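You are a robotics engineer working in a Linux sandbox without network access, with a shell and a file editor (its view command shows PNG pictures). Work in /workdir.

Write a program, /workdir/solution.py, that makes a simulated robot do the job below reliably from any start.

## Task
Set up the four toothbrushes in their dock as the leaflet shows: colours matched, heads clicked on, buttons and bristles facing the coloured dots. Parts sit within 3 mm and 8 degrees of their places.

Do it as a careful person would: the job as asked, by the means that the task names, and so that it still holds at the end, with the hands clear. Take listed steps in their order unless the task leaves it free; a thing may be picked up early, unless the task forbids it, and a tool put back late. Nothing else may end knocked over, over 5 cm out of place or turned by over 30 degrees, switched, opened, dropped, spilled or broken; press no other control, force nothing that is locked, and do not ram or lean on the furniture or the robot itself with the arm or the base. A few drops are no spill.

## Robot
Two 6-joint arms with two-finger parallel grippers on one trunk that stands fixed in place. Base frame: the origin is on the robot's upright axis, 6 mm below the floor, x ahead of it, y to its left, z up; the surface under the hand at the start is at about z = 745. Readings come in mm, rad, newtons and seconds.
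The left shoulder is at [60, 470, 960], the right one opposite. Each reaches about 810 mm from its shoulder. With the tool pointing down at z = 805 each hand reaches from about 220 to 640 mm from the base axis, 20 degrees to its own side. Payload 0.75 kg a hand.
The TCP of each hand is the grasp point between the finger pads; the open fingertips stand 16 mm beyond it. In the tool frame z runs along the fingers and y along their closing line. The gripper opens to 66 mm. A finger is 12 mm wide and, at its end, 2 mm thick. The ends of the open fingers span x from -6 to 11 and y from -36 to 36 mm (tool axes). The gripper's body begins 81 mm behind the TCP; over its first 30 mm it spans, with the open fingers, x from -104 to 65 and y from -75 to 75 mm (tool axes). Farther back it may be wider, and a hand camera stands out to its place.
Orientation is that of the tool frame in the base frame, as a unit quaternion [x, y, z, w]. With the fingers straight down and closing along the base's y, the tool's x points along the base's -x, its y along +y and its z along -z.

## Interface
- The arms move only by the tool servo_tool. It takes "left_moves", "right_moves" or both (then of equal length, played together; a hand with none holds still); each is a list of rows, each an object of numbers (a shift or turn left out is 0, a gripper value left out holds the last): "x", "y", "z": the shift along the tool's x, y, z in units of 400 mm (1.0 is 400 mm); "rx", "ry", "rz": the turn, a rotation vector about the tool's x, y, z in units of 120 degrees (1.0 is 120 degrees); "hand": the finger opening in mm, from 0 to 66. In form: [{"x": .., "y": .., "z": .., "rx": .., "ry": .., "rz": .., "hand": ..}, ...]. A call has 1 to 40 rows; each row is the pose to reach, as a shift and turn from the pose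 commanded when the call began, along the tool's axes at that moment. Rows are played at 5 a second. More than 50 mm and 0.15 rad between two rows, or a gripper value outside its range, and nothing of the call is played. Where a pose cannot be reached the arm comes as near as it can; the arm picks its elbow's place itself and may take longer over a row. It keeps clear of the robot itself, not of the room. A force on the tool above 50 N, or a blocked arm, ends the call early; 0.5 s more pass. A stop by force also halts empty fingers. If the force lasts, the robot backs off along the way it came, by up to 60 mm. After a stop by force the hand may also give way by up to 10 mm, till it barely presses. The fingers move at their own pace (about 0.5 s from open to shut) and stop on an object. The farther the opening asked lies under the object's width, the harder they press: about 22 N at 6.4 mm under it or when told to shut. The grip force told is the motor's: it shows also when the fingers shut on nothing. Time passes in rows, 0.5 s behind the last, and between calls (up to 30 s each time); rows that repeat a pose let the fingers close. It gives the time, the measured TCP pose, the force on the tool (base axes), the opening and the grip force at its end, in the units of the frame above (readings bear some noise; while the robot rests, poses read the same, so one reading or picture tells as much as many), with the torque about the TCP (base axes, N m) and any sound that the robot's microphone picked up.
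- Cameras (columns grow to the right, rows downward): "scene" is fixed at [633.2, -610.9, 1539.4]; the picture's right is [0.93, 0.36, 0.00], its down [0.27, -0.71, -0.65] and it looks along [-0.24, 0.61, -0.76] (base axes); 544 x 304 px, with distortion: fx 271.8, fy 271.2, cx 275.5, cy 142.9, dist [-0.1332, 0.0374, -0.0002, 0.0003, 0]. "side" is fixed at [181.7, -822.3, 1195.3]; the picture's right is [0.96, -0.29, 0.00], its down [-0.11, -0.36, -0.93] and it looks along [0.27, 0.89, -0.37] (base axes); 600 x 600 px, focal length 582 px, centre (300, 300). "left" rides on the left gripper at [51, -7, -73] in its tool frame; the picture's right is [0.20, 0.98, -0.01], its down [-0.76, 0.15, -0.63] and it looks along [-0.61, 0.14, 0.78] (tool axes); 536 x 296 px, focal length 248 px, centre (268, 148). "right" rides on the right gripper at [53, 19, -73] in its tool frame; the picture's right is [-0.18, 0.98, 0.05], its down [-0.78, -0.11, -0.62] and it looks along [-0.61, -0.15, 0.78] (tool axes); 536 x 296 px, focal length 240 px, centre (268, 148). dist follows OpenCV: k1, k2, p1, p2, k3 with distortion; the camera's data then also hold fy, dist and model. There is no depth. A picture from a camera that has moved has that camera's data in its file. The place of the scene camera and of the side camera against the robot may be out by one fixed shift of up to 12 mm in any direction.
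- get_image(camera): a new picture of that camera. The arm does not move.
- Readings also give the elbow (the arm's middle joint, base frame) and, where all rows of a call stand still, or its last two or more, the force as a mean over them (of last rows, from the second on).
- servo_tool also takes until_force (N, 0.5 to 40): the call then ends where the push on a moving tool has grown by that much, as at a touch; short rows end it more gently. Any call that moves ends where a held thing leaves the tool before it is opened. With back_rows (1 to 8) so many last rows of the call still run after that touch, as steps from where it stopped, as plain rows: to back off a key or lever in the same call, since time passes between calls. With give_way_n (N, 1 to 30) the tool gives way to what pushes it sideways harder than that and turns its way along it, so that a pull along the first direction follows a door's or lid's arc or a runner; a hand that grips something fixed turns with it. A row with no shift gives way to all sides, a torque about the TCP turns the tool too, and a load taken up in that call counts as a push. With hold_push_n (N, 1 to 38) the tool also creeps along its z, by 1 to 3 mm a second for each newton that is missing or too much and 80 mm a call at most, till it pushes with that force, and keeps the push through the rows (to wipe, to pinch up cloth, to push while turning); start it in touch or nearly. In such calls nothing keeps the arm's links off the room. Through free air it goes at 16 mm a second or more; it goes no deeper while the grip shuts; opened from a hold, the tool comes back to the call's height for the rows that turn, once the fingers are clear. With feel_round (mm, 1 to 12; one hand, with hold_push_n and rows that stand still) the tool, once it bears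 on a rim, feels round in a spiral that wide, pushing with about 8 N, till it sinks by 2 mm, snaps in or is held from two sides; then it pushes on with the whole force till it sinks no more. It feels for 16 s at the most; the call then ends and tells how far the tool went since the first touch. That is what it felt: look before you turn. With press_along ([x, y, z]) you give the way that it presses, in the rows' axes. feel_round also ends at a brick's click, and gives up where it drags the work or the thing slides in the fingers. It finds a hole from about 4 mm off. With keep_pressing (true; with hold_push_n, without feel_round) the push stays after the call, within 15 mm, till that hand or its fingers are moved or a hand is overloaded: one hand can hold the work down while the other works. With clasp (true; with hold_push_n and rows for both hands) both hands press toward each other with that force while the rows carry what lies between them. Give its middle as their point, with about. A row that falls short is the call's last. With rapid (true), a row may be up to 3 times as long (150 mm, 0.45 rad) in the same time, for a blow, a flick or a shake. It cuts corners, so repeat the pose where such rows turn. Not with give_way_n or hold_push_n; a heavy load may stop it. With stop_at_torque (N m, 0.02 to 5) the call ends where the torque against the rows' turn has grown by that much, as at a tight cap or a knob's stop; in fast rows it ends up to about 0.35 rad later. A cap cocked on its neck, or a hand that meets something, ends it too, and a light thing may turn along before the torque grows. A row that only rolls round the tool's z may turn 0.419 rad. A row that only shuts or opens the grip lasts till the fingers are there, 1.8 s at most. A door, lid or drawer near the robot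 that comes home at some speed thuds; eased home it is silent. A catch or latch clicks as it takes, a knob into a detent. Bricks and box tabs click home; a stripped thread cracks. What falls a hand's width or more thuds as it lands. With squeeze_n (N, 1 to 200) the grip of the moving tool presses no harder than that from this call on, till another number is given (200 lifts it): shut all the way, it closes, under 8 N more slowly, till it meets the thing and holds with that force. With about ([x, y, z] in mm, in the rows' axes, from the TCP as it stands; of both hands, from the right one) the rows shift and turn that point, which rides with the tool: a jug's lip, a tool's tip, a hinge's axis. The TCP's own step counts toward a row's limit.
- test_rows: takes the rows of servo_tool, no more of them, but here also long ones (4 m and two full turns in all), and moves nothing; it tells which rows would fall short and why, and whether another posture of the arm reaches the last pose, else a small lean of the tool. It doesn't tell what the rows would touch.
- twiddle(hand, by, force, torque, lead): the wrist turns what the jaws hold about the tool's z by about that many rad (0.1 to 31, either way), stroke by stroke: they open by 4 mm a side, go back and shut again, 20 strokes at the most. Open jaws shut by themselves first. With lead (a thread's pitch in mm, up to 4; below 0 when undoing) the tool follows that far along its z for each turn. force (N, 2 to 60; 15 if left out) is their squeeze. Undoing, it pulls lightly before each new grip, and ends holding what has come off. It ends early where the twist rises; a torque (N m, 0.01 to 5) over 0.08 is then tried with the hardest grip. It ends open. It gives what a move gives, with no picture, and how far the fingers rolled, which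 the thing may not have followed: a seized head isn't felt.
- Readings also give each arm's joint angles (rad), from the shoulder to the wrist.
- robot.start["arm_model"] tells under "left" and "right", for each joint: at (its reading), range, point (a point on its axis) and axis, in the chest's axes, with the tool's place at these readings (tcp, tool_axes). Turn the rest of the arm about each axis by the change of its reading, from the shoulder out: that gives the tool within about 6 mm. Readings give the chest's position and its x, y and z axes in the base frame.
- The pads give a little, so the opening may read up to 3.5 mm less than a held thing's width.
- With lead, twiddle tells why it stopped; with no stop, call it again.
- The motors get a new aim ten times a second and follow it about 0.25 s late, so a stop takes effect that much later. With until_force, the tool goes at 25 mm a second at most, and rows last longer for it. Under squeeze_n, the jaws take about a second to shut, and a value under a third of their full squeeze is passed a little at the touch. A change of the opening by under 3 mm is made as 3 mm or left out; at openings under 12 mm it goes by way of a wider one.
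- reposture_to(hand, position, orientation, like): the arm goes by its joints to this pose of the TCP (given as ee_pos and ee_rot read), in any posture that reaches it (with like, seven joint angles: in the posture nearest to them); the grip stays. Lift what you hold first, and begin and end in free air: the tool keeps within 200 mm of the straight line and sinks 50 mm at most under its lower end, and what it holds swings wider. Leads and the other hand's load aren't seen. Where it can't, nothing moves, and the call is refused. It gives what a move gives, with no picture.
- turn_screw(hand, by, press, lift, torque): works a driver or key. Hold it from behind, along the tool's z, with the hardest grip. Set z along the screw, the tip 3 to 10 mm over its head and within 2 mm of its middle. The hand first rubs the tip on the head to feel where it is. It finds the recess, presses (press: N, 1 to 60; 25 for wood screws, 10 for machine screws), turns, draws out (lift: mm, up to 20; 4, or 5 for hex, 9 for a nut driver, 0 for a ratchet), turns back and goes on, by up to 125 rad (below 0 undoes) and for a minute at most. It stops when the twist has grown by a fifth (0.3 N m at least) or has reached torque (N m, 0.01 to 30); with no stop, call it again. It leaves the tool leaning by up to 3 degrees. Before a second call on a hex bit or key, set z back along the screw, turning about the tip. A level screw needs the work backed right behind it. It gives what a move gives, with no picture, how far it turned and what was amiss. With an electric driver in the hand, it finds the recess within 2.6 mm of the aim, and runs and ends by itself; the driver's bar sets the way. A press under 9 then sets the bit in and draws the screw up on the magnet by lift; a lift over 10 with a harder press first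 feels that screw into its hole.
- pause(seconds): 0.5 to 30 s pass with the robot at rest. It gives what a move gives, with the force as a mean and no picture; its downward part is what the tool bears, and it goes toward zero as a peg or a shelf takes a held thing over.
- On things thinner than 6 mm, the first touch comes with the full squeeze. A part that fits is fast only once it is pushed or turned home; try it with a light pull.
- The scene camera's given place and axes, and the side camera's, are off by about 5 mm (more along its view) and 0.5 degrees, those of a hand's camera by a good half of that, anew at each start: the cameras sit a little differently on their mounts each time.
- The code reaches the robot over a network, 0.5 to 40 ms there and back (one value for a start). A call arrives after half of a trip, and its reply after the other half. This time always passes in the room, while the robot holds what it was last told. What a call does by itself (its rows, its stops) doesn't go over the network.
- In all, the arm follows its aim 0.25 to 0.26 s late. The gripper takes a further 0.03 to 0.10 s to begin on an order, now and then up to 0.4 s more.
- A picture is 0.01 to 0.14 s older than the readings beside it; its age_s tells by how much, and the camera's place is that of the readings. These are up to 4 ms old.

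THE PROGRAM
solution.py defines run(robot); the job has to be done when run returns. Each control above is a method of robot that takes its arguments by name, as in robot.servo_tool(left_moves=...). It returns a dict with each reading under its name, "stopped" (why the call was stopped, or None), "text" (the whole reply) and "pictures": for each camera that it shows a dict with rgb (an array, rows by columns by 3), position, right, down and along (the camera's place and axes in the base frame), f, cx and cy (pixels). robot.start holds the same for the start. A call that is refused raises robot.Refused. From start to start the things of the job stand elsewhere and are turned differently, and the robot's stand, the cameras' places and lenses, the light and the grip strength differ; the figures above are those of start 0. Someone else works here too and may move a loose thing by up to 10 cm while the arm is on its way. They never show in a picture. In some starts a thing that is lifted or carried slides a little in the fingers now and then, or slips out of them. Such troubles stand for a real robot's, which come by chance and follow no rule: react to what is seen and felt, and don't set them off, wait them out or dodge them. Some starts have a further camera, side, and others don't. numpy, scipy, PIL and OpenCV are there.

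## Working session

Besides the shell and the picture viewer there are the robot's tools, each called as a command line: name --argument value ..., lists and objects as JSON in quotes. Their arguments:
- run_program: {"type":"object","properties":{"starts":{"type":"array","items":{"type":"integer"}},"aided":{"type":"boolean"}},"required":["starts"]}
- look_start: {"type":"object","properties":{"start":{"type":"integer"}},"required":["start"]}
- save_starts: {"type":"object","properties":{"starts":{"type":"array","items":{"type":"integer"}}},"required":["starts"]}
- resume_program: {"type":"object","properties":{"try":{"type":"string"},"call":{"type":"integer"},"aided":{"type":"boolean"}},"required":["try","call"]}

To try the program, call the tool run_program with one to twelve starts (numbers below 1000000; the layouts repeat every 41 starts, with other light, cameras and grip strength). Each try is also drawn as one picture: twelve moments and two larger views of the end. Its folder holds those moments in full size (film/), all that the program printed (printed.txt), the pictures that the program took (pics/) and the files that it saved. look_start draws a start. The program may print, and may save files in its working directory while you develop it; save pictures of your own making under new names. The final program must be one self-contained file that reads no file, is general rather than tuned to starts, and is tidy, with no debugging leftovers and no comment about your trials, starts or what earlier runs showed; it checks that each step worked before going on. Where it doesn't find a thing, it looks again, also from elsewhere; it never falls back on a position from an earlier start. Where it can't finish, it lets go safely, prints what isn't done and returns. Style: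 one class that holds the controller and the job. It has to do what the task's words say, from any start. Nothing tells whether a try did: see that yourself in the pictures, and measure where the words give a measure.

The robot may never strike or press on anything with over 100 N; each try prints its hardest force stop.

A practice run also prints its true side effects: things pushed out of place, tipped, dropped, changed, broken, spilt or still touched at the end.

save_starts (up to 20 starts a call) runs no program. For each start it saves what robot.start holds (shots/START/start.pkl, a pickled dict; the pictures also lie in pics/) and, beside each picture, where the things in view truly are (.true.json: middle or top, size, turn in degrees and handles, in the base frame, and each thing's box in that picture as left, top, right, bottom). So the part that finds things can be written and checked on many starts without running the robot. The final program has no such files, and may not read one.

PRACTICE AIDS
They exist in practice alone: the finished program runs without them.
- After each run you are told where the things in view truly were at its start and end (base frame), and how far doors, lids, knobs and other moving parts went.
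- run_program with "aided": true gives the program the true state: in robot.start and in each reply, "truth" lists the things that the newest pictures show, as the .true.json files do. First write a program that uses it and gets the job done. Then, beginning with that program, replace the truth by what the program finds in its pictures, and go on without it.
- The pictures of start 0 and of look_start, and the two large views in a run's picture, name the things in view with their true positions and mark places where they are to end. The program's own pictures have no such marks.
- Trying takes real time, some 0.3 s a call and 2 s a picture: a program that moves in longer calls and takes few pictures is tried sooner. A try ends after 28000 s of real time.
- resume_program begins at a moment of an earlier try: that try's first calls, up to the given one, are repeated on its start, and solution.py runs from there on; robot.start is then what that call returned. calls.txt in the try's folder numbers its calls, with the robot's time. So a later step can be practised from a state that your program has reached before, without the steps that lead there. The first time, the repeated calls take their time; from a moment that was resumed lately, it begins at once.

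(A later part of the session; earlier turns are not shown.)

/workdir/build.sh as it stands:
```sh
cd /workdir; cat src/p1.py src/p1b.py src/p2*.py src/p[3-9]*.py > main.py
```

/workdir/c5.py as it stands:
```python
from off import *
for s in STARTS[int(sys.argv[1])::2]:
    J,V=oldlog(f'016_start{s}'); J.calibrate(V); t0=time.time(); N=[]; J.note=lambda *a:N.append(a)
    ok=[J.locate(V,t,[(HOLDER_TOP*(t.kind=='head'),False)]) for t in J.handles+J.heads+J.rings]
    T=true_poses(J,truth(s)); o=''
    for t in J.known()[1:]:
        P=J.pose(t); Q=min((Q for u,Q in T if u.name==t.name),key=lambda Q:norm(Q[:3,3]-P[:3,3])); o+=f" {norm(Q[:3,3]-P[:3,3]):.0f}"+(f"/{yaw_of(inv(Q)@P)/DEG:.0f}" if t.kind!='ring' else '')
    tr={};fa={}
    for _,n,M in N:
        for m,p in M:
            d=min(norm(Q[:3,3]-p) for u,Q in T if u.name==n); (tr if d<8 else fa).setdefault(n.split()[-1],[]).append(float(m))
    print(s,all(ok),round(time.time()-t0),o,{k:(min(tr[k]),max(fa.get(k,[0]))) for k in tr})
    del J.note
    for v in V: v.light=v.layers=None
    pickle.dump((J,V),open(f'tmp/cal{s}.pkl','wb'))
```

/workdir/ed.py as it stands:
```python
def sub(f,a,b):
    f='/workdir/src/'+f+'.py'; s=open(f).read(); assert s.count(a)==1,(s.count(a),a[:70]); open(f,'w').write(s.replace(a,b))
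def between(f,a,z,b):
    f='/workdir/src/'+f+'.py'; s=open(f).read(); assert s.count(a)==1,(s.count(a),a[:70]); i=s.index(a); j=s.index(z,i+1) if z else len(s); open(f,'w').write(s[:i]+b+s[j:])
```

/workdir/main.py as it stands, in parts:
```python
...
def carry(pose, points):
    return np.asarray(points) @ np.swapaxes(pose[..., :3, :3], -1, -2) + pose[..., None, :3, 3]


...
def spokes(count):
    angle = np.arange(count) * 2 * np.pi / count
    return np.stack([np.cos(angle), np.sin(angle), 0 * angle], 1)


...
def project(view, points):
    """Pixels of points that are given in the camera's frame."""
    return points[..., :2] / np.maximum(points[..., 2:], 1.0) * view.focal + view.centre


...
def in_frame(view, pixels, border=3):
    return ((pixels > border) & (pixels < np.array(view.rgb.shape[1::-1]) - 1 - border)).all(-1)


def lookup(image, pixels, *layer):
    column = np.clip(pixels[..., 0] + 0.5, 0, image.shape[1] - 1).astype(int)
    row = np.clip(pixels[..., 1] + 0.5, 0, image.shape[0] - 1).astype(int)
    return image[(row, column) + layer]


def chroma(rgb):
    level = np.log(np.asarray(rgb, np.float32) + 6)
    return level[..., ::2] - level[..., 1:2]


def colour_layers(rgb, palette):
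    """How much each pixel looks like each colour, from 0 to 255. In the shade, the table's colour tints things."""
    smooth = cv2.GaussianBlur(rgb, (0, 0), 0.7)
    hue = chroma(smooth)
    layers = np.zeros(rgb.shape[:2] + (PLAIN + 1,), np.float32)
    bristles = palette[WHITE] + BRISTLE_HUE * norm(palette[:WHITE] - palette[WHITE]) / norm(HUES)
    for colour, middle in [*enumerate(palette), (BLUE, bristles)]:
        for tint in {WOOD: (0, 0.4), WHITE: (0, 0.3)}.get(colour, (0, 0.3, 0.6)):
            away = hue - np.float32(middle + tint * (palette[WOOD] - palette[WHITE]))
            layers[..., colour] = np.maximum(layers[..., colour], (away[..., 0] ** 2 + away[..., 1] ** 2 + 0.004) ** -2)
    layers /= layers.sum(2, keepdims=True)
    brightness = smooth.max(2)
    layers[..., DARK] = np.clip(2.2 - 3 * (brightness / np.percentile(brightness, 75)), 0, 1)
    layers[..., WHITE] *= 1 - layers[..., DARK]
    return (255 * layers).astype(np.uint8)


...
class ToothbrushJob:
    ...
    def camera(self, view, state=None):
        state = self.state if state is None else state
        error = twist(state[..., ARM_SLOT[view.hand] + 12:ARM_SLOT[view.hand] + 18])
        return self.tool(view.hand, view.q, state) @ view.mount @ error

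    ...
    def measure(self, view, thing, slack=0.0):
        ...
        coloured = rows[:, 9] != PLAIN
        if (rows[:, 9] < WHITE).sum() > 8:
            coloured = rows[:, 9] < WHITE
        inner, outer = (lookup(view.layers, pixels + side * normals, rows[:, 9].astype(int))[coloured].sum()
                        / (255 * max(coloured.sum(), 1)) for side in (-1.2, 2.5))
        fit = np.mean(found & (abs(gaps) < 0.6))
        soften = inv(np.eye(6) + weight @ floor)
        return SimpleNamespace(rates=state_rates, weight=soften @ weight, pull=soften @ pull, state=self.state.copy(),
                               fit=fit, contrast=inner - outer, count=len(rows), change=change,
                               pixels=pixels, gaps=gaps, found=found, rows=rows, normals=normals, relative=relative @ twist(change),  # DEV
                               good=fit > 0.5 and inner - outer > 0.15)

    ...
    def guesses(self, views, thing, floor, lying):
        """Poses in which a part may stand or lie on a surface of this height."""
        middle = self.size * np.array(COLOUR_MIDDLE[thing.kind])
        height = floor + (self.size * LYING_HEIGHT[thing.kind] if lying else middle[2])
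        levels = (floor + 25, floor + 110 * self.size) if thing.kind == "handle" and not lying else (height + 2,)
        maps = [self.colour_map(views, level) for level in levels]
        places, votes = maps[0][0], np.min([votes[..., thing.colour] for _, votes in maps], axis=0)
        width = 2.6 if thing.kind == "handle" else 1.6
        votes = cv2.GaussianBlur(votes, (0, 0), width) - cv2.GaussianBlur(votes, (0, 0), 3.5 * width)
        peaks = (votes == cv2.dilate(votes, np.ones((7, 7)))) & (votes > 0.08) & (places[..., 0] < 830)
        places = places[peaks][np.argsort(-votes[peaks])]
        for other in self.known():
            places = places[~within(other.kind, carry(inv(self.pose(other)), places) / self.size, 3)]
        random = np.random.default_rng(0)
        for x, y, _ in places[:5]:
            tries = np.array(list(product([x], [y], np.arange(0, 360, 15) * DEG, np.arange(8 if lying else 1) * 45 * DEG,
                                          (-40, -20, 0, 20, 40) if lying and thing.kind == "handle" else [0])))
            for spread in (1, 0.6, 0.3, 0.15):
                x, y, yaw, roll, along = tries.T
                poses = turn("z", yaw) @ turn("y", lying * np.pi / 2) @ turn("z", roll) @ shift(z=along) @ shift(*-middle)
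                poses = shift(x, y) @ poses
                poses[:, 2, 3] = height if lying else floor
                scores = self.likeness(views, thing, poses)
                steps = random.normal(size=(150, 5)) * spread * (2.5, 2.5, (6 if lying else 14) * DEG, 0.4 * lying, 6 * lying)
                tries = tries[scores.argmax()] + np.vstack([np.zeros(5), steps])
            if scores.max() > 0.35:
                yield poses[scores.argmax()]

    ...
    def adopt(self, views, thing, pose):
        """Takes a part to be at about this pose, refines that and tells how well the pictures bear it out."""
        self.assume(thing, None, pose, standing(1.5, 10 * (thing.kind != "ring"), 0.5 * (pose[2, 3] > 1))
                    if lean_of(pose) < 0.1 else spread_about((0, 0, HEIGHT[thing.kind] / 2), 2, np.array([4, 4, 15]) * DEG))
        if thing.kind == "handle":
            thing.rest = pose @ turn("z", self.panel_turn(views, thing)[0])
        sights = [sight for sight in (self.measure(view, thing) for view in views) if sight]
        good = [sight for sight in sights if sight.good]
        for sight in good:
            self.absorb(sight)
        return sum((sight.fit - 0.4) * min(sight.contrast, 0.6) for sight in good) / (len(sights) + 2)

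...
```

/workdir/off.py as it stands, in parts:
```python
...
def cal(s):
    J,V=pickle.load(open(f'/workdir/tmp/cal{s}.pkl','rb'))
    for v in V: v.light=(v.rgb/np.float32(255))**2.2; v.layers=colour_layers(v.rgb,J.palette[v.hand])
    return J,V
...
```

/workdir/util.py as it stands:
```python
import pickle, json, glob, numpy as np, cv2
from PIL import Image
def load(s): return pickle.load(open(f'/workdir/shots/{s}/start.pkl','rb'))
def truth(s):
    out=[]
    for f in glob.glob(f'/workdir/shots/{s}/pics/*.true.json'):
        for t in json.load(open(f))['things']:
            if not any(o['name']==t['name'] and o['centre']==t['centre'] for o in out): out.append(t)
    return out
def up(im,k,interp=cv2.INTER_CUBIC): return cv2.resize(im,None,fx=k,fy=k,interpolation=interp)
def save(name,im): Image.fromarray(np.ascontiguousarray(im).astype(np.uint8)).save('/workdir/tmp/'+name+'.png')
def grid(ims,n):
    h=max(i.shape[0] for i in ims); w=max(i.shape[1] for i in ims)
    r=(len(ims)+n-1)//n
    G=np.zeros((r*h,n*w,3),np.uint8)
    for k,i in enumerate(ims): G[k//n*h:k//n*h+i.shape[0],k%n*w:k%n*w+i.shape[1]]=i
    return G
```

```bash
cd /workdir && python3 - <<'E'
from ed import *
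sub('p1','''    smooth = cv2.GaussianBlur(rgb, (0, 0), 0.7)
    hue = chroma(smooth)
    layers = np''','''    hue = 1.55 * cv2.GaussianBlur(chroma(rgb), (0, 0), 0.7) - 0.55 * cv2.GaussianBlur(chroma(rgb), (0, 0), 3)
    layers = np''')
sub('p1','    brightness = smooth.max(2)\n','    brightness = cv2.GaussianBlur(rgb, (0, 0), 0.7).max(2)\n')
sub('p2','fit=fit, contrast=inner - outer, count=len(rows), change=change,','fit=fit, merit=(fit - 0.3) * (min(inner, 0.6) - outer), change=change,\n                               contrast=inner - outer,  # DEV')
sub('p2b','sum((sight.fit - 0.4) * min(sight.contrast, 0.6) for sight in good)','sum(sight.merit for sight in good)')
sub('p2b','scores.max() > 0.35','scores.max() > 0.3')
E
(python3 c5.py 0 > tmp/o1 & python3 c5.py 1 > tmp/o2; wait; cat tmp/o1 tmp/o2)
```

```text
1 True 19  1/-1 1/-1 0/0 1/-1 0 1 1 1 1/-0 1/-1 1/0 1/-0 {'handle': (0.135, 0.0), 'head': (0.175, 0.025), 'ring': (0.104, 0.054)}
3 True 21  2/0 3/-0 2/-1 1/-1 4 3 3 1 1/2 2/1 1/-1 2/1 {'handle': (0.158, 0.0), 'head': (0.174, 0.025), 'ring': (0.126, 0.023)}
7 True 19  1/-2 1/1 1/-1 1/-0 1 1 2 1 2/-1 1/-1 2/-1 1/-1 {'handle': (0.224, 0), 'head': (0.183, 0.009), 'ring': (0.112, 0.033)}
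12 True 20  1/1 1/1 1/-1 1/1 2 2 1 1 2/0 2/1 2/-1 2/-0 {'handle': (0.202, 0), 'head': (0.19, 0.008), 'ring': (0.131, 0.007)}
21 True 17  0/-0 1/2 1/-0 1/-1 1 0 1 1 1/-1 1/-3 1/0 1/-0 {'handle': (0.229, 0), 'head': (0.143, 0.011), 'ring': (0.117, 0.031)}
30 True 20  2/-0 2/1 2/-1 3/2 1 2 1 2 1/-0 2/-0 3/1 2/1 {'handle': (0.176, 0.003), 'head': (0.193, 0.051), 'ring': (0.124, 0.054)}
2 True 20  0/0 1/-0 1/-3 1/-5 1 1 1 1 1/-0 1/3 1/2 1/-0 {'handle': (0.174, 0.0), 'head': (0.175, 0.034), 'ring': (0.088, 0.014)}
5 True 22  2/-1 1/-0 1/-0 2/-1 1 1 2 2 2/-0 2/1 2/1 2/1 {'handle': (0.142, 0.0), 'head': (0.174, 0.027), 'ring': (0.115, 0.08)}
9 True 16  1/-1 1/0 0/-0 1/0 0 0 0 0 1/-1 1/-1 1/-0 2/-2 {'handle': (0.165, 0), 'head': (0.127, 0.022), 'ring': (0.089, 0.025)}
17 True 19  2/-1 3/1 2/-2 3/0 1 1 0 0 1/1 1/-2 1/-0 1/1 {'handle': (0.151, 0.067), 'head': (0.162, 0.029), 'ring': (0.132, 0.041)}
26 True 21  1/-2 2/0 1/0 1/-1 3 2 0 3 2/-0 2/1 2/-0 2/1 {'handle': (0.174, 0.036), 'head': (0.188, 0.02), 'ring': (0.097, 0.014)}
38 True 19  1/0 1/1 1/2 1/-1 2 1 1 1 1/-2 1/-1 1/-3 2/-3 {'handle': (0.161, 0.0), 'head': (0.13, 0.009), 'ring': (0.119, 0.063)}
```

View /workdir/start0/pics/000_side.png

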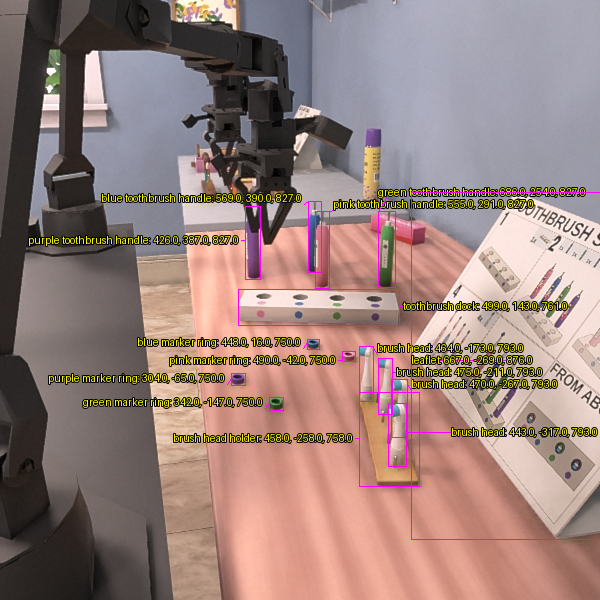

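```bash
cd /workdir && cat dev2.py | head -120; ls runs | tail -20; tail -5 runs/016_start1/calls.txt | cut -c1-300
```

```text
ex=lambda r:Rot.from_rotvec(r).as_matrix()
class Dev2(Dev):
    key='30'
    def true(s,h,p,R):
        x=np.array(CAL[s.key,h]); q=ik(h,p,R); p1,R1=fk(h,q+x[:6]); B=ex([*x[9:11],0])
        return SH[h]+x[6:9]+B@(p1-SH[h]),B@R1
    def read(s,h,p,R):
        x=np.array(CAL[s.key,h]); B=ex([*x[9:11],0]); q=ik(h,SH[h]+B.T@(np.array(p)-SH[h]-x[6:9]),B.T@R)
        return fk(h,q-x[:6])
    def fine(s,h,p,R,tol=.7,n=10,**kw):
        p,R=s.read(h,p,R); qt=ik(h,p,R); b=np.array([2,15,3.5,3,3.5,2])*1e-3; out=[]
        for i in range(n):
            pm,Rm=s.meas(h); qm=ik(h,pm,Rm); qc=ik(h,*s.cmd[h]); out.append(round(float(np.linalg.norm(pm-p)),1))
            if out[-1]<tol: break
            s.play(h,[fk(h,qc+(qt-qm)*(1+i*.15*(np.arange(6)==1)))]*3,quiet=True,**kw)
        print('fine',out)
    def go(s,h,p,R,**kw): return s.goto(h,*s.read(h,p,R),**kw)
008_start30
009_start30
010_start30
011_start30
012_start30
013_start30
014_start30
015_start30
016_start1
016_start12
016_start17
016_start2
016_start21
016_start26
016_start3
016_start30
016_start38
016_start5
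016_start7
016_start9
63 84.8 s servo_tool
64 85.7 s servo_tool
65 85.7 s get_image
66 89.9 s servo_tool
67 89.9 s get_image
```

```bash
cd /workdir && cat > d6.py <<'E'
from off import *
for s in (2,17,38):
    J,V=cal(s); best=[]
    ys=np.arange(-330,331,10.)
    for z in np.arange(700,900,3.):
        for x in np.arange(100,260,2.):
            best.append((x,z))
    B=np.array(best); tot=np.zeros(len(B))
    for v in V:
        C=inv(J.camera(v)); P=np.stack(np.broadcast_arrays(B[:,:1],ys[None],B[:,1:]-J.state[TABLE]),-1)
        a=project(v,carry(C,P-(3,0,0))); b=project(v,carry(C,P+(3,0,0))); ok=in_frame(v,a)&in_frame(v,b)
        g=np.log(v.rgb.max(2)+8.)
        tot+=(ok*np.clip(abs(lookup(g,b)-lookup(g,a)),0,.25)).sum(1)
    k=np.argsort(-tot)[:8]; print(s,J.state[TABLE],B[k].tolist(),tot[k])
S=load(0); ims=[]
for n in ('side','scene'):
    p=S['pictures'][n]; im=up(p['rgb'],1.5).copy()
    def pr(P):
        d=(np.array(P)-p['position'])@np.array([p['right'],p['down'],p['along']]).T; u=d[:,:2]/d[:,2:]; r=(u**2).sum(1,keepdims=True)
        if n=='scene': u=u*(1-.1332*r+.0374*r*r)
        return ((u*p['f']+(p['cx'],p['cy']))*1.5).astype(np.int32)
    for z,c in ((833,(255,0,0)),):
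        cv2.polylines(im,[pr([(180,y,z) for y in range(-600,601,50)])],False,c)
    for h in SIDE:
        for z,r in ((833,100),(905,80),(960,60)): cv2.polylines(im,[pr(spokes(24)*r+(*SHOULDER[h][:2],z))],True,(0,255,0))
    ims.append(im)
save('a',grid(ims,2))
E
python3 d6.py
```

```text
2 741.7517183578376 [[236.0, 739.0], [236.0, 742.0], [238.0, 748.0], [236.0, 745.0], [238.0, 745.0], [234.0, 739.0], [236.0, 748.0], [240.0, 751.0]] [100.33  99.33  98.66  98.19  97.84  97.8   97.4   97.34]
17 744.1786811886948 [[180.0, 772.0], [176.0, 766.0], [178.0, 769.0], [182.0, 775.0], [182.0, 772.0], [184.0, 775.0], [184.0, 778.0], [176.0, 769.0]] [84.83 84.74 84.68 84.52 83.38 82.8  82.49 80.76]
38 737.9199357639417 [[222.0, 733.0], [222.0, 736.0], [224.0, 736.0], [220.0, 730.0], [220.0, 733.0], [224.0, 739.0], [234.0, 751.0], [232.0, 748.0]] [100.24  99.95  99.84  99.53  98.7   97.61  97.09  96.84]
```

View /workdir/tmp/a.png

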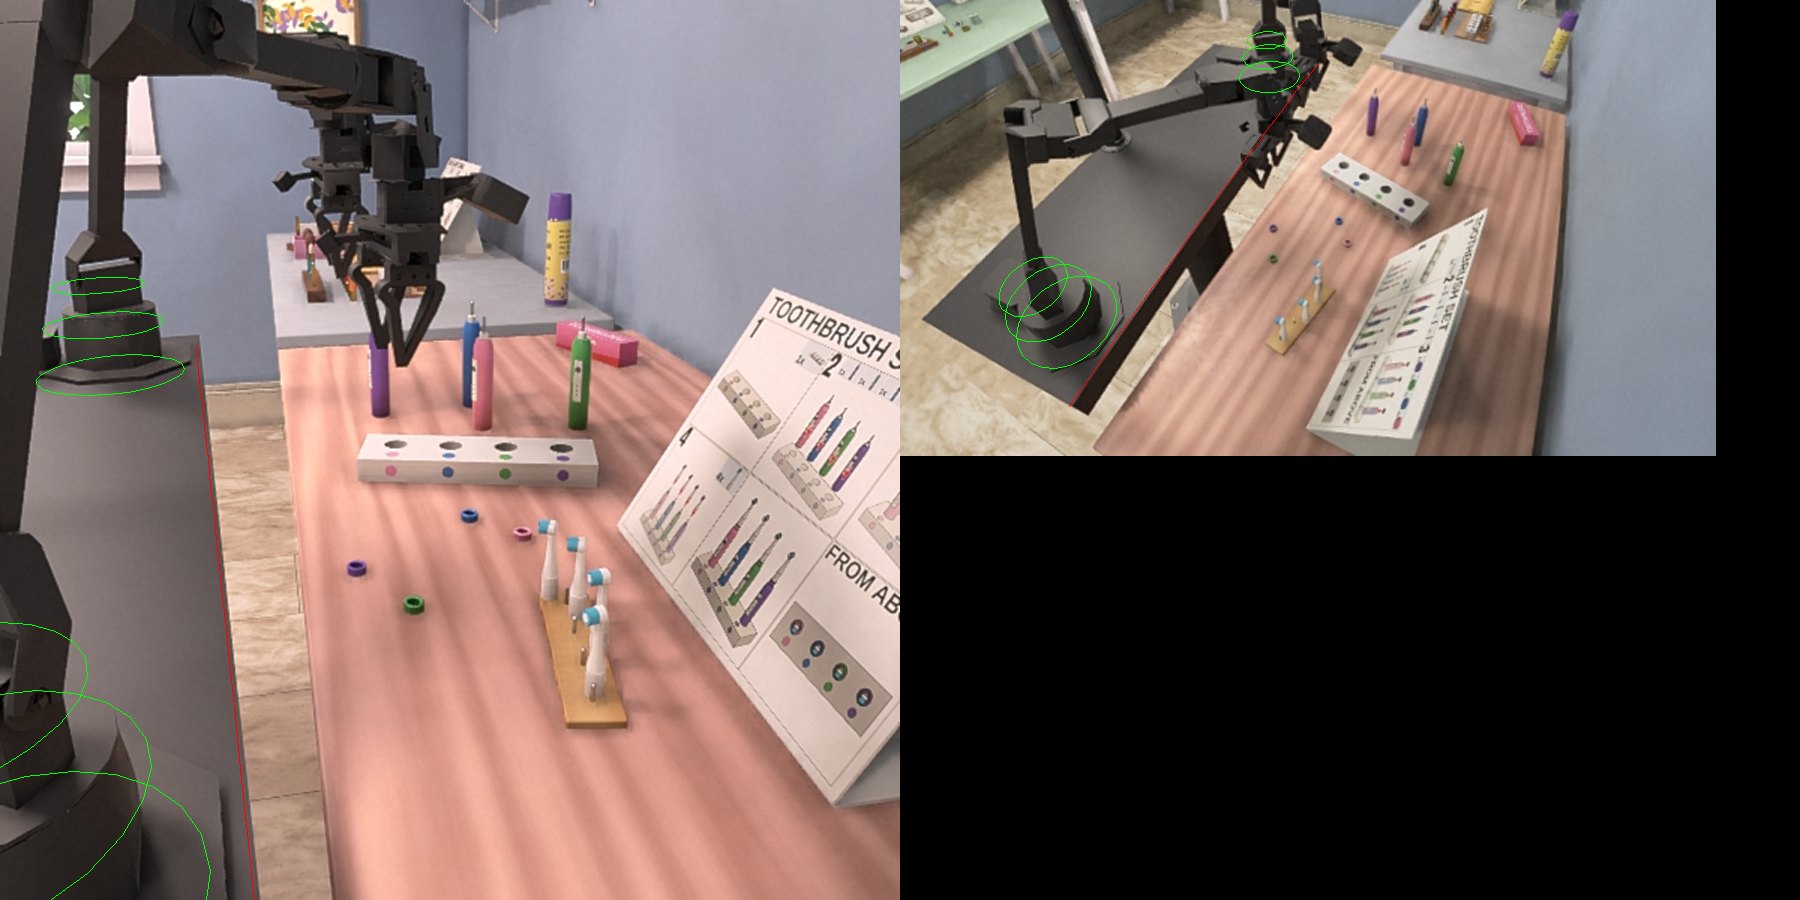

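```bash
cd /workdir
cat e9.py; cat e10.py; cat runs/015_start30/printed.txt | cut -c1-200 | head -50; python3 - <<'E'
import pickle
L=pickle.load(open('/workdir/runs/016_start1/log.pkl','rb'))
r=[l for l in L if l[0]=='servo'][3][2]; print({k:(v if k not in('truth','pictures') else str(v)[:400]) for k,v in r.items()})
E
```

```text
W=lambda p:np.array([439,55,0.])+Rz(np.radians(.45))@(np.array(p,float)-[439,55,0])
def run(robot):
    global G
    D=Dev2(robot); h='right'
    D.line('left',(-90,30,25),quiet=True)
    for ring,head,yaw,a,b,th,i in (((394,-144),(444,-255),-84,44,0,10,3),):
        G=np.array([4,0,14]); gz=21; p=W(np.array([*head,744+gz])+Rz(np.radians(yaw))@[0,2.5,0]); R=tool(b+yaw+118,th)
        above(D,h,p,R,220,hand=28); above(D,h,p,R,80); descend(D,h,p,R,(50,30,12,0)); D.pic(h); grip(D,h,0); D.pic(h); tr(D,'purple toothb','head')
        q=ik(h,*D.cmd[h]); q[1]-=.04; D.play(h,[fk(h,q)]*2); D.line(h,(0,0,30)); above(D,h,p,R,220); R=tool(b,th); p=W([397.5,-35,735+11+133+gz])
        above(D,h,p,R,90); above(D,h,p,R,60); descend(D,h,p,R,(48,36,24),tag='head'); D.pic(h); D.pic('left'); D.line(h,(0,0,-12),3,quiet=True); D.pic(h); D.pic('left')
        pm,Rm=D.true(h,*D.meas(h))
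        for k in range(22):
            D.line(h,(*(p-pm-Rm@G)[:2],-5),2,quiet=True); pm,Rm=D.true(h,*D.meas(h)); print((pm+Rm@G-p).round(1),D.last[h+'_force'],extra(D),[(t['centre'],t['yaw'],t['tilt']) for t in D.pic('left')['truth'] if 'head' in t['name'] and t['centre'][2]>850])
            if D.last[h+'_force'][2]>44 or D.last['stopped']: break
        D.pic(h); D.line(h,(0,0,4.*k),4,quiet=True); grip(D,h,32); above(D,h,p,R,100); D.pic('left'); tr(D,'head','dock')
    D.dump()
SURVEY=[(330,-200,1060,50,0),(250,-170,1060,0,0),(440,-160,1060,0,0),(450,-200,1060,-80,-5),(280,-450,1040,5,10),(330,-400,1000,60,25),(450,-520,1060,85,-5),(510,-330,1060,140,-10),(490,-250,1040,95,0),(420,-70,1060,70,15)]
def run(robot):
    D=Dev(robot)
    for h,s in SIGN.items():
        p,R=D.meas(h); t=D.last['t']
        try:
            D.last=robot.reposture_to(hand=h,position=list(map(float,p)),orientation=list(map(float,Rot.from_matrix(R).as_quat())),like=D.last[h+'_joint angles'])
            print('rep',round(D.last['t']-t,1),(D.meas(h)[0]-p).round(1),D.last['stopped'])
        except robot.Refused as e: print(e)
        D.goto(h,(290,-470*s,1080),tool(0,0),quiet=True,hand=66)
    for h,s in SIGN.items():
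        for x,y,z,a,th in SURVEY:
            D.goto(h,(x,y*s,z),tool(a*s,th),quiet=True); D.play(h,[D.cmd[h]]*2,quiet=True); D.pic(h)
        D.goto(h,(290,-470*s,1080),tool(0,0),quiet=True)
    D.pic('scene'); D.dump()
 50 [ 0.1 -0.1 -0.8] [1.5, -0.2, 1.9] 28.0  
 30 [-0.4  0.3  0.8] [0.5, 0.2, 1.8] 28.0  
 12 [-0.2  1.4 -0.3] [0.6, 0.3, 1.4] 28.0  
 0 [-0.   0.7  0.1] [0.4, 0.7, 1.1] 28.0  
grip 13.2 32.8 
[('purple toothbrush handle', [397.0, -35.0, 823.0], -114.0, 0), ('brush head', [444.0, -255.0, 780.0], -82.0, 1), ('brush head', [460.0, -298.0, 780.0], -84.0, 0), ('brush head', [496.0, -355.0, 780.
right t 116.1 at [ 450.2 -253.2  780.7] err [ -7.6  -4.4 -24.7] [-1.3  3.1 -0.5] F [3.8, 2.2, -2.5] w 13.2 32.6 None [] ["right joints allow a turn about the tool's z of: [3.142, -2.967]"]
right t 117.2 at [ 447.7 -254.7  807.7] err [-10.1  -5.9 -27.7] [-1.7  3.5 -0.3] F [-0.8, -0.2, -3.4] w 13.2 33.3 None [] ["right joints allow a turn about the tool's z of: [3.142, -2.967]"]
head 48 [  0.   -0.6 -12. ] [6.2, 7.3, 1.0] 13.2  
head 36 [ 0.1  0.2 -0.4] [5.0, 8.1, 1.2] 13.2  
head 24 [-0.5 -0.1  3.4] [4.2, 4.3, 1.4] 13.2  
[ 0.1  0.1 15.5] [4.0, 4.4, 1.0]  [([395.0, -35.0, 931.0], -116.0, 1)]
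[ 0.4  0.1 14.4] [4.6, 6.6, 6.3]  [([395.0, -35.0, 930.0], -116.0, 1)]
[ 0.5  0.2 13.8] [4.5, 5.4, 8.1]  [([395.0, -35.0, 929.0], -116.0, 2)]
[ 0.4  0.5 13.2] [4.6, 4.7, 9.9]  [([395.0, -34.0, 929.0], -116.0, 2)]
[-0.  -0.2  8.4] [3.7, 4.3, 7.7]  [([395.0, -35.0, 924.0], -116.0, 2)]
[0.6 0.6 7.5] [3.5, 4.2, 11.7]  [([395.0, -34.0, 923.0], -116.0, 3)]
[0.7 1.  7.2] [3.5, 4.1, 14.3]  [([395.0, -34.0, 923.0], -116.0, 3)]
[0.5 0.4 6.9] [3.1, 3.9, 15.1]  [([395.0, -35.0, 923.0], -116.0, 4)]
[1.  1.2 6.9] [1.7, 3.5, 18.1]  [([395.0, -34.0, 922.0], -116.0, 4)]
[0.4 0.1 6.4] [2.5, 4.2, 19.8]  [([394.0, -35.0, 922.0], -116.0, 5)]
[1.1 1.2 6.4] [2.4, 2.7, 22.4]  [([395.0, -34.0, 922.0], -116.0, 4)]
[1.4 1.5 5.5] [3.3, 3.3, 26.1]  [([395.0, -34.0, 921.0], -115.0, 4)]
[0.4 0.1 1. ] [3.0, 4.1, 27.3] heard: snap [([395.0, -35.0, 917.0], -115.0, 2)]
[0.9 0.7 0.7] [2.5, 3.8, 29.8]  [([396.0, -34.0, 917.0], -114.0, 1)]
[1.5 1.  0.2] [2.9, 3.7, 33.7]  [([396.0, -34.0, 917.0], -113.0, 0)]
[1.3 1.1 0.1] [3.4, 3.5, 37.3]  [([396.0, -34.0, 917.0], -113.0, 0)]
[1.1 1.5 0.3] [3.8, 3.8, 41.2]  [([395.0, -33.0, 917.0], -113.0, 1)]
[ 1.6  1.1 -0.7] [3.6, 4.1, 43.3]  [([396.0, -34.0, 917.0], -112.0, 1)]
[ 1.6  0.9 -3.6] [5.3, 3.5, 44.3]  [([396.0, -34.0, 917.0], -112.0, 1)]
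grip 32.2 0.2 
[('toothbrush dock', [434.0, 48.0, 750.0], -119.0, 0), ('brush head', [391.0, -41.0, 917.0], -108.0, 0), ('brush head', [460.0, -298.0, 780.0], -84.0, 0), ('brush head', [496.0, -355.0, 780.0], -65.0,
{'stopped': None, 'text': "t: 11.9\nleft_ee_pos: [327.5, 202.7, 1055.1]\nleft_ee_rot: [0.42, 0.908, 0.003, -0.007]\nleft_force: [-4.3, 3.5, -2.3]\nleft_mean force: [-3.6, 3.72, -2.21]\nleft_ft_torque: [0.09, 0.05, -0.01]\nleft_gripper_width: 65.9\nleft_finger_force: 0.1\nleft_joint angles: [0.785, 0.073, 0.0, 1.499, -0.002, 1.587, -0.082]\nleft_elbow: [117.0, 413.0, 1255.1]\nright_ee_pos: [292.2, -470.1, 1075.1]\nright_ee_rot: [0.0, 1.0, -0.002, -0.013]\nright_force: [4.3, 0.5, 2.2]\nright_mean force: [3.82, 0.15, 2.45]\nright_ft_torque: [0.0, 0.14, 0.01]\nright_gripper_width: 65.9\nright_finger_force: 0.0\nright_joint angles: [0.002, -0.4, 0.0, 1.92, -0.003, 1.649, 0.0]\nright_elbow: [-1.9, -470.1, 1260.2]\nleft joints allow a turn about the tool's z of: [2.967, -3.142]\nchest position: [0.2, -0.0, 960.2]\nchest axes: [[1.0, 0.0, 0.0], [0.0, 1.0, 0.0], [0.0, 0.0, 1.0]]", 't': 11.9, 'left_ee_pos': [327.5, 202.7, 1055.1], 'left_ee_rot': [0.42, 0.908, 0.003, -0.007], 'left_force': [-4.3, 3.5, -2.3], 'left_mean force': [-3.6, 3.72, -2.21], 'left_ft_torque': [0.09, 0.05, -0.01], 'left_gripper_width': 65.9, 'left_finger_force': 0.1, 'left_joint angles': [0.785, 0.073, 0.0, 1.499, -0.002, 1.587, -0.082], 'left_elbow': [117.0, 413.0, 1255.1], 'right_ee_pos': [292.2, -470.1, 1075.1], 'right_ee_rot': [0.0, 1.0, -0.002, -0.013], 'right_force': [4.3, 0.5, 2.2], 'right_mean force': [3.82, 0.15, 2.45], 'right_ft_torque': [0.0, 0.14, 0.01], 'right_gripper_width': 65.9, 'right_finger_force': 0.0, 'right_joint angles': [0.002, -0.4, 0.0, 1.92, -0.003, 1.649, 0.0], 'right_elbow':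 [-1.9, -470.1, 1260.2], "left joints allow a turn about the tool's z of": [2.967, -3.142], 'chest position': [0.2, -0.0, 960.2], 'chest axes': [[1.0, 0.0, 0.0], [0.0, 1.0, 0.0], [0.0, 0.0, 1.0]], 'truth': "[{'name': 'toothbrush dock', 'centre': [470.0, 208.0, 756.0], 'size': [257.0, 75.0, 28.0], 'yaw': -164.0, 'tilt': 0, 'foot_top_z': [742.0, 770.0]}, {'name': 'pink toothbrush handle', 'centre': [429.0, 320.0, 814.0], 'size': [25.0, 25.0, 143.0], 'yaw': -78.0, 'tilt': 0, 'foot_top_z': [742.0, 886.0]}, {'name': 'pink marker ring', 'centre': [449.0, 126.0, 746.0], 'size': [17.0, 17.0, 8.0], 'yaw': 50."}
```

```bash
cd /workdir && grep -n "def play" -A22 kin.py | cut -c1-220; grep -n "def goto" -A12 kin.py | cut -c1-220; ls runs/016_start1/pics | head -12; df -h /workdir | tail -1; grep -h -i "stopped\|left the\|slip" runs/01[1-5]*/printed.txt | cut -c1-400 | head -5
```

```text
32:    def play(s,h,poses,hand=None,quiet=False,**kw):
33-        for i in range(0,len(poses),40):
34-            p0,R0=s.cmd[h]; rows=[]
35-            for p,R in poses[i:i+40]:
36-                d=R0.T@(p-p0)/400; r=Rot.from_matrix(R0.T@R).as_rotvec()/np.radians(120)
37-                row=dict(zip(['x','y','z','rx','ry','rz'],map(float,[*d,*r])))
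38-                if hand is not None: row['hand']=float(hand)
39-                rows.append(row)
40-            s.last=s.r.servo_tool(**{h+'_moves':rows},**kw); s.cmd[h]=(p,R)
41-            s.log.append(('servo',h,{k:v for k,v in s.last.items() if k!='pictures'},dict(s.cmd)))
42-            pm,Rm=s.meas(h)
43-            if not quiet: print(h,'t',s.last['t'],'at',pm,'err',(pm-p).round(1),np.degrees(Rot.from_matrix(Rm@R.T).as_rotvec()).round(1),'F',s.last[h+'_force'],'w',s.last[h+'_gripper_width'],s.last[h+'_finger_force'],
44-            if s.last['stopped']: s.cmd[h]=(pm,Rm); break
45-        return s.last
46-    def goto(s,h,p,R,**kw):
47-        q1=ik(h,np.array(p,float),R); q0=ik(h,*s.cmd[h])
48-        if q1 is None: print('unreachable',p); return None
49-        if q0 is None: q0=s.q(h)
50-        n=2
51-        while True:
52-            u=np.linspace(0,1,n+1); u=.5*u+.5*u*u*(3-2*u)
53-            P=[fk(h,q0+(q1-q0)*t) for t in u]
54-            if all(np.linalg.norm(a[0]-b[0])<35 and Rot.from_matrix(a[1].T@b[1]).magnitude()<.13 for a,b in zip(P,P[1:])): break
46:    def goto(s,h,p,R,**kw):
47-        q1=ik(h,np.array(p,float),R); q0=ik(h,*s.cmd[h])
48-        if q1 is None: print('unreachable',p); return None
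49-        if q0 is None: q0=s.q(h)
50-        n=2
51-        while True:
52-            u=np.linspace(0,1,n+1); u=.5*u+.5*u*u*(3-2*u)
53-            P=[fk(h,q0+(q1-q0)*t) for t in u]
54-            if all(np.linalg.norm(a[0]-b[0])<35 and Rot.from_matrix(a[1].T@b[1]).magnitude()<.13 for a,b in zip(P,P[1:])): break
55-            n+=1
56-        return s.play(h,P[1:]+[P[-1]],**kw)
57-    def line(s,h,d,step=10,**kw):
58-        p,R=s.cmd[h]; d=np.array(d,float); n=max(1,int(np.ceil(np.linalg.norm(d)/step)))
000_left.json
000_left.png
000_right.json
000_right.png
000_scene.json
000_scene.png
000_side.json
000_side.png
008_left.json
008_left.png
012_left.json
012_left.png
/dev/vda        252G  2.4G   79G   3% /
 0 [13.1  4.9 37.4] [-1.7, -0.4, 2.8] 28.0 stopped in row 3 (right hand): the force on the tool passed its limit at 56 N (the readings are from after the stop); the commanded pose is now the measured one stops so far: 1, the hardest at 56 N stopped in row 3 (right hand): the force on the tool passed its limit at 56 N (the readings are from after the st
```

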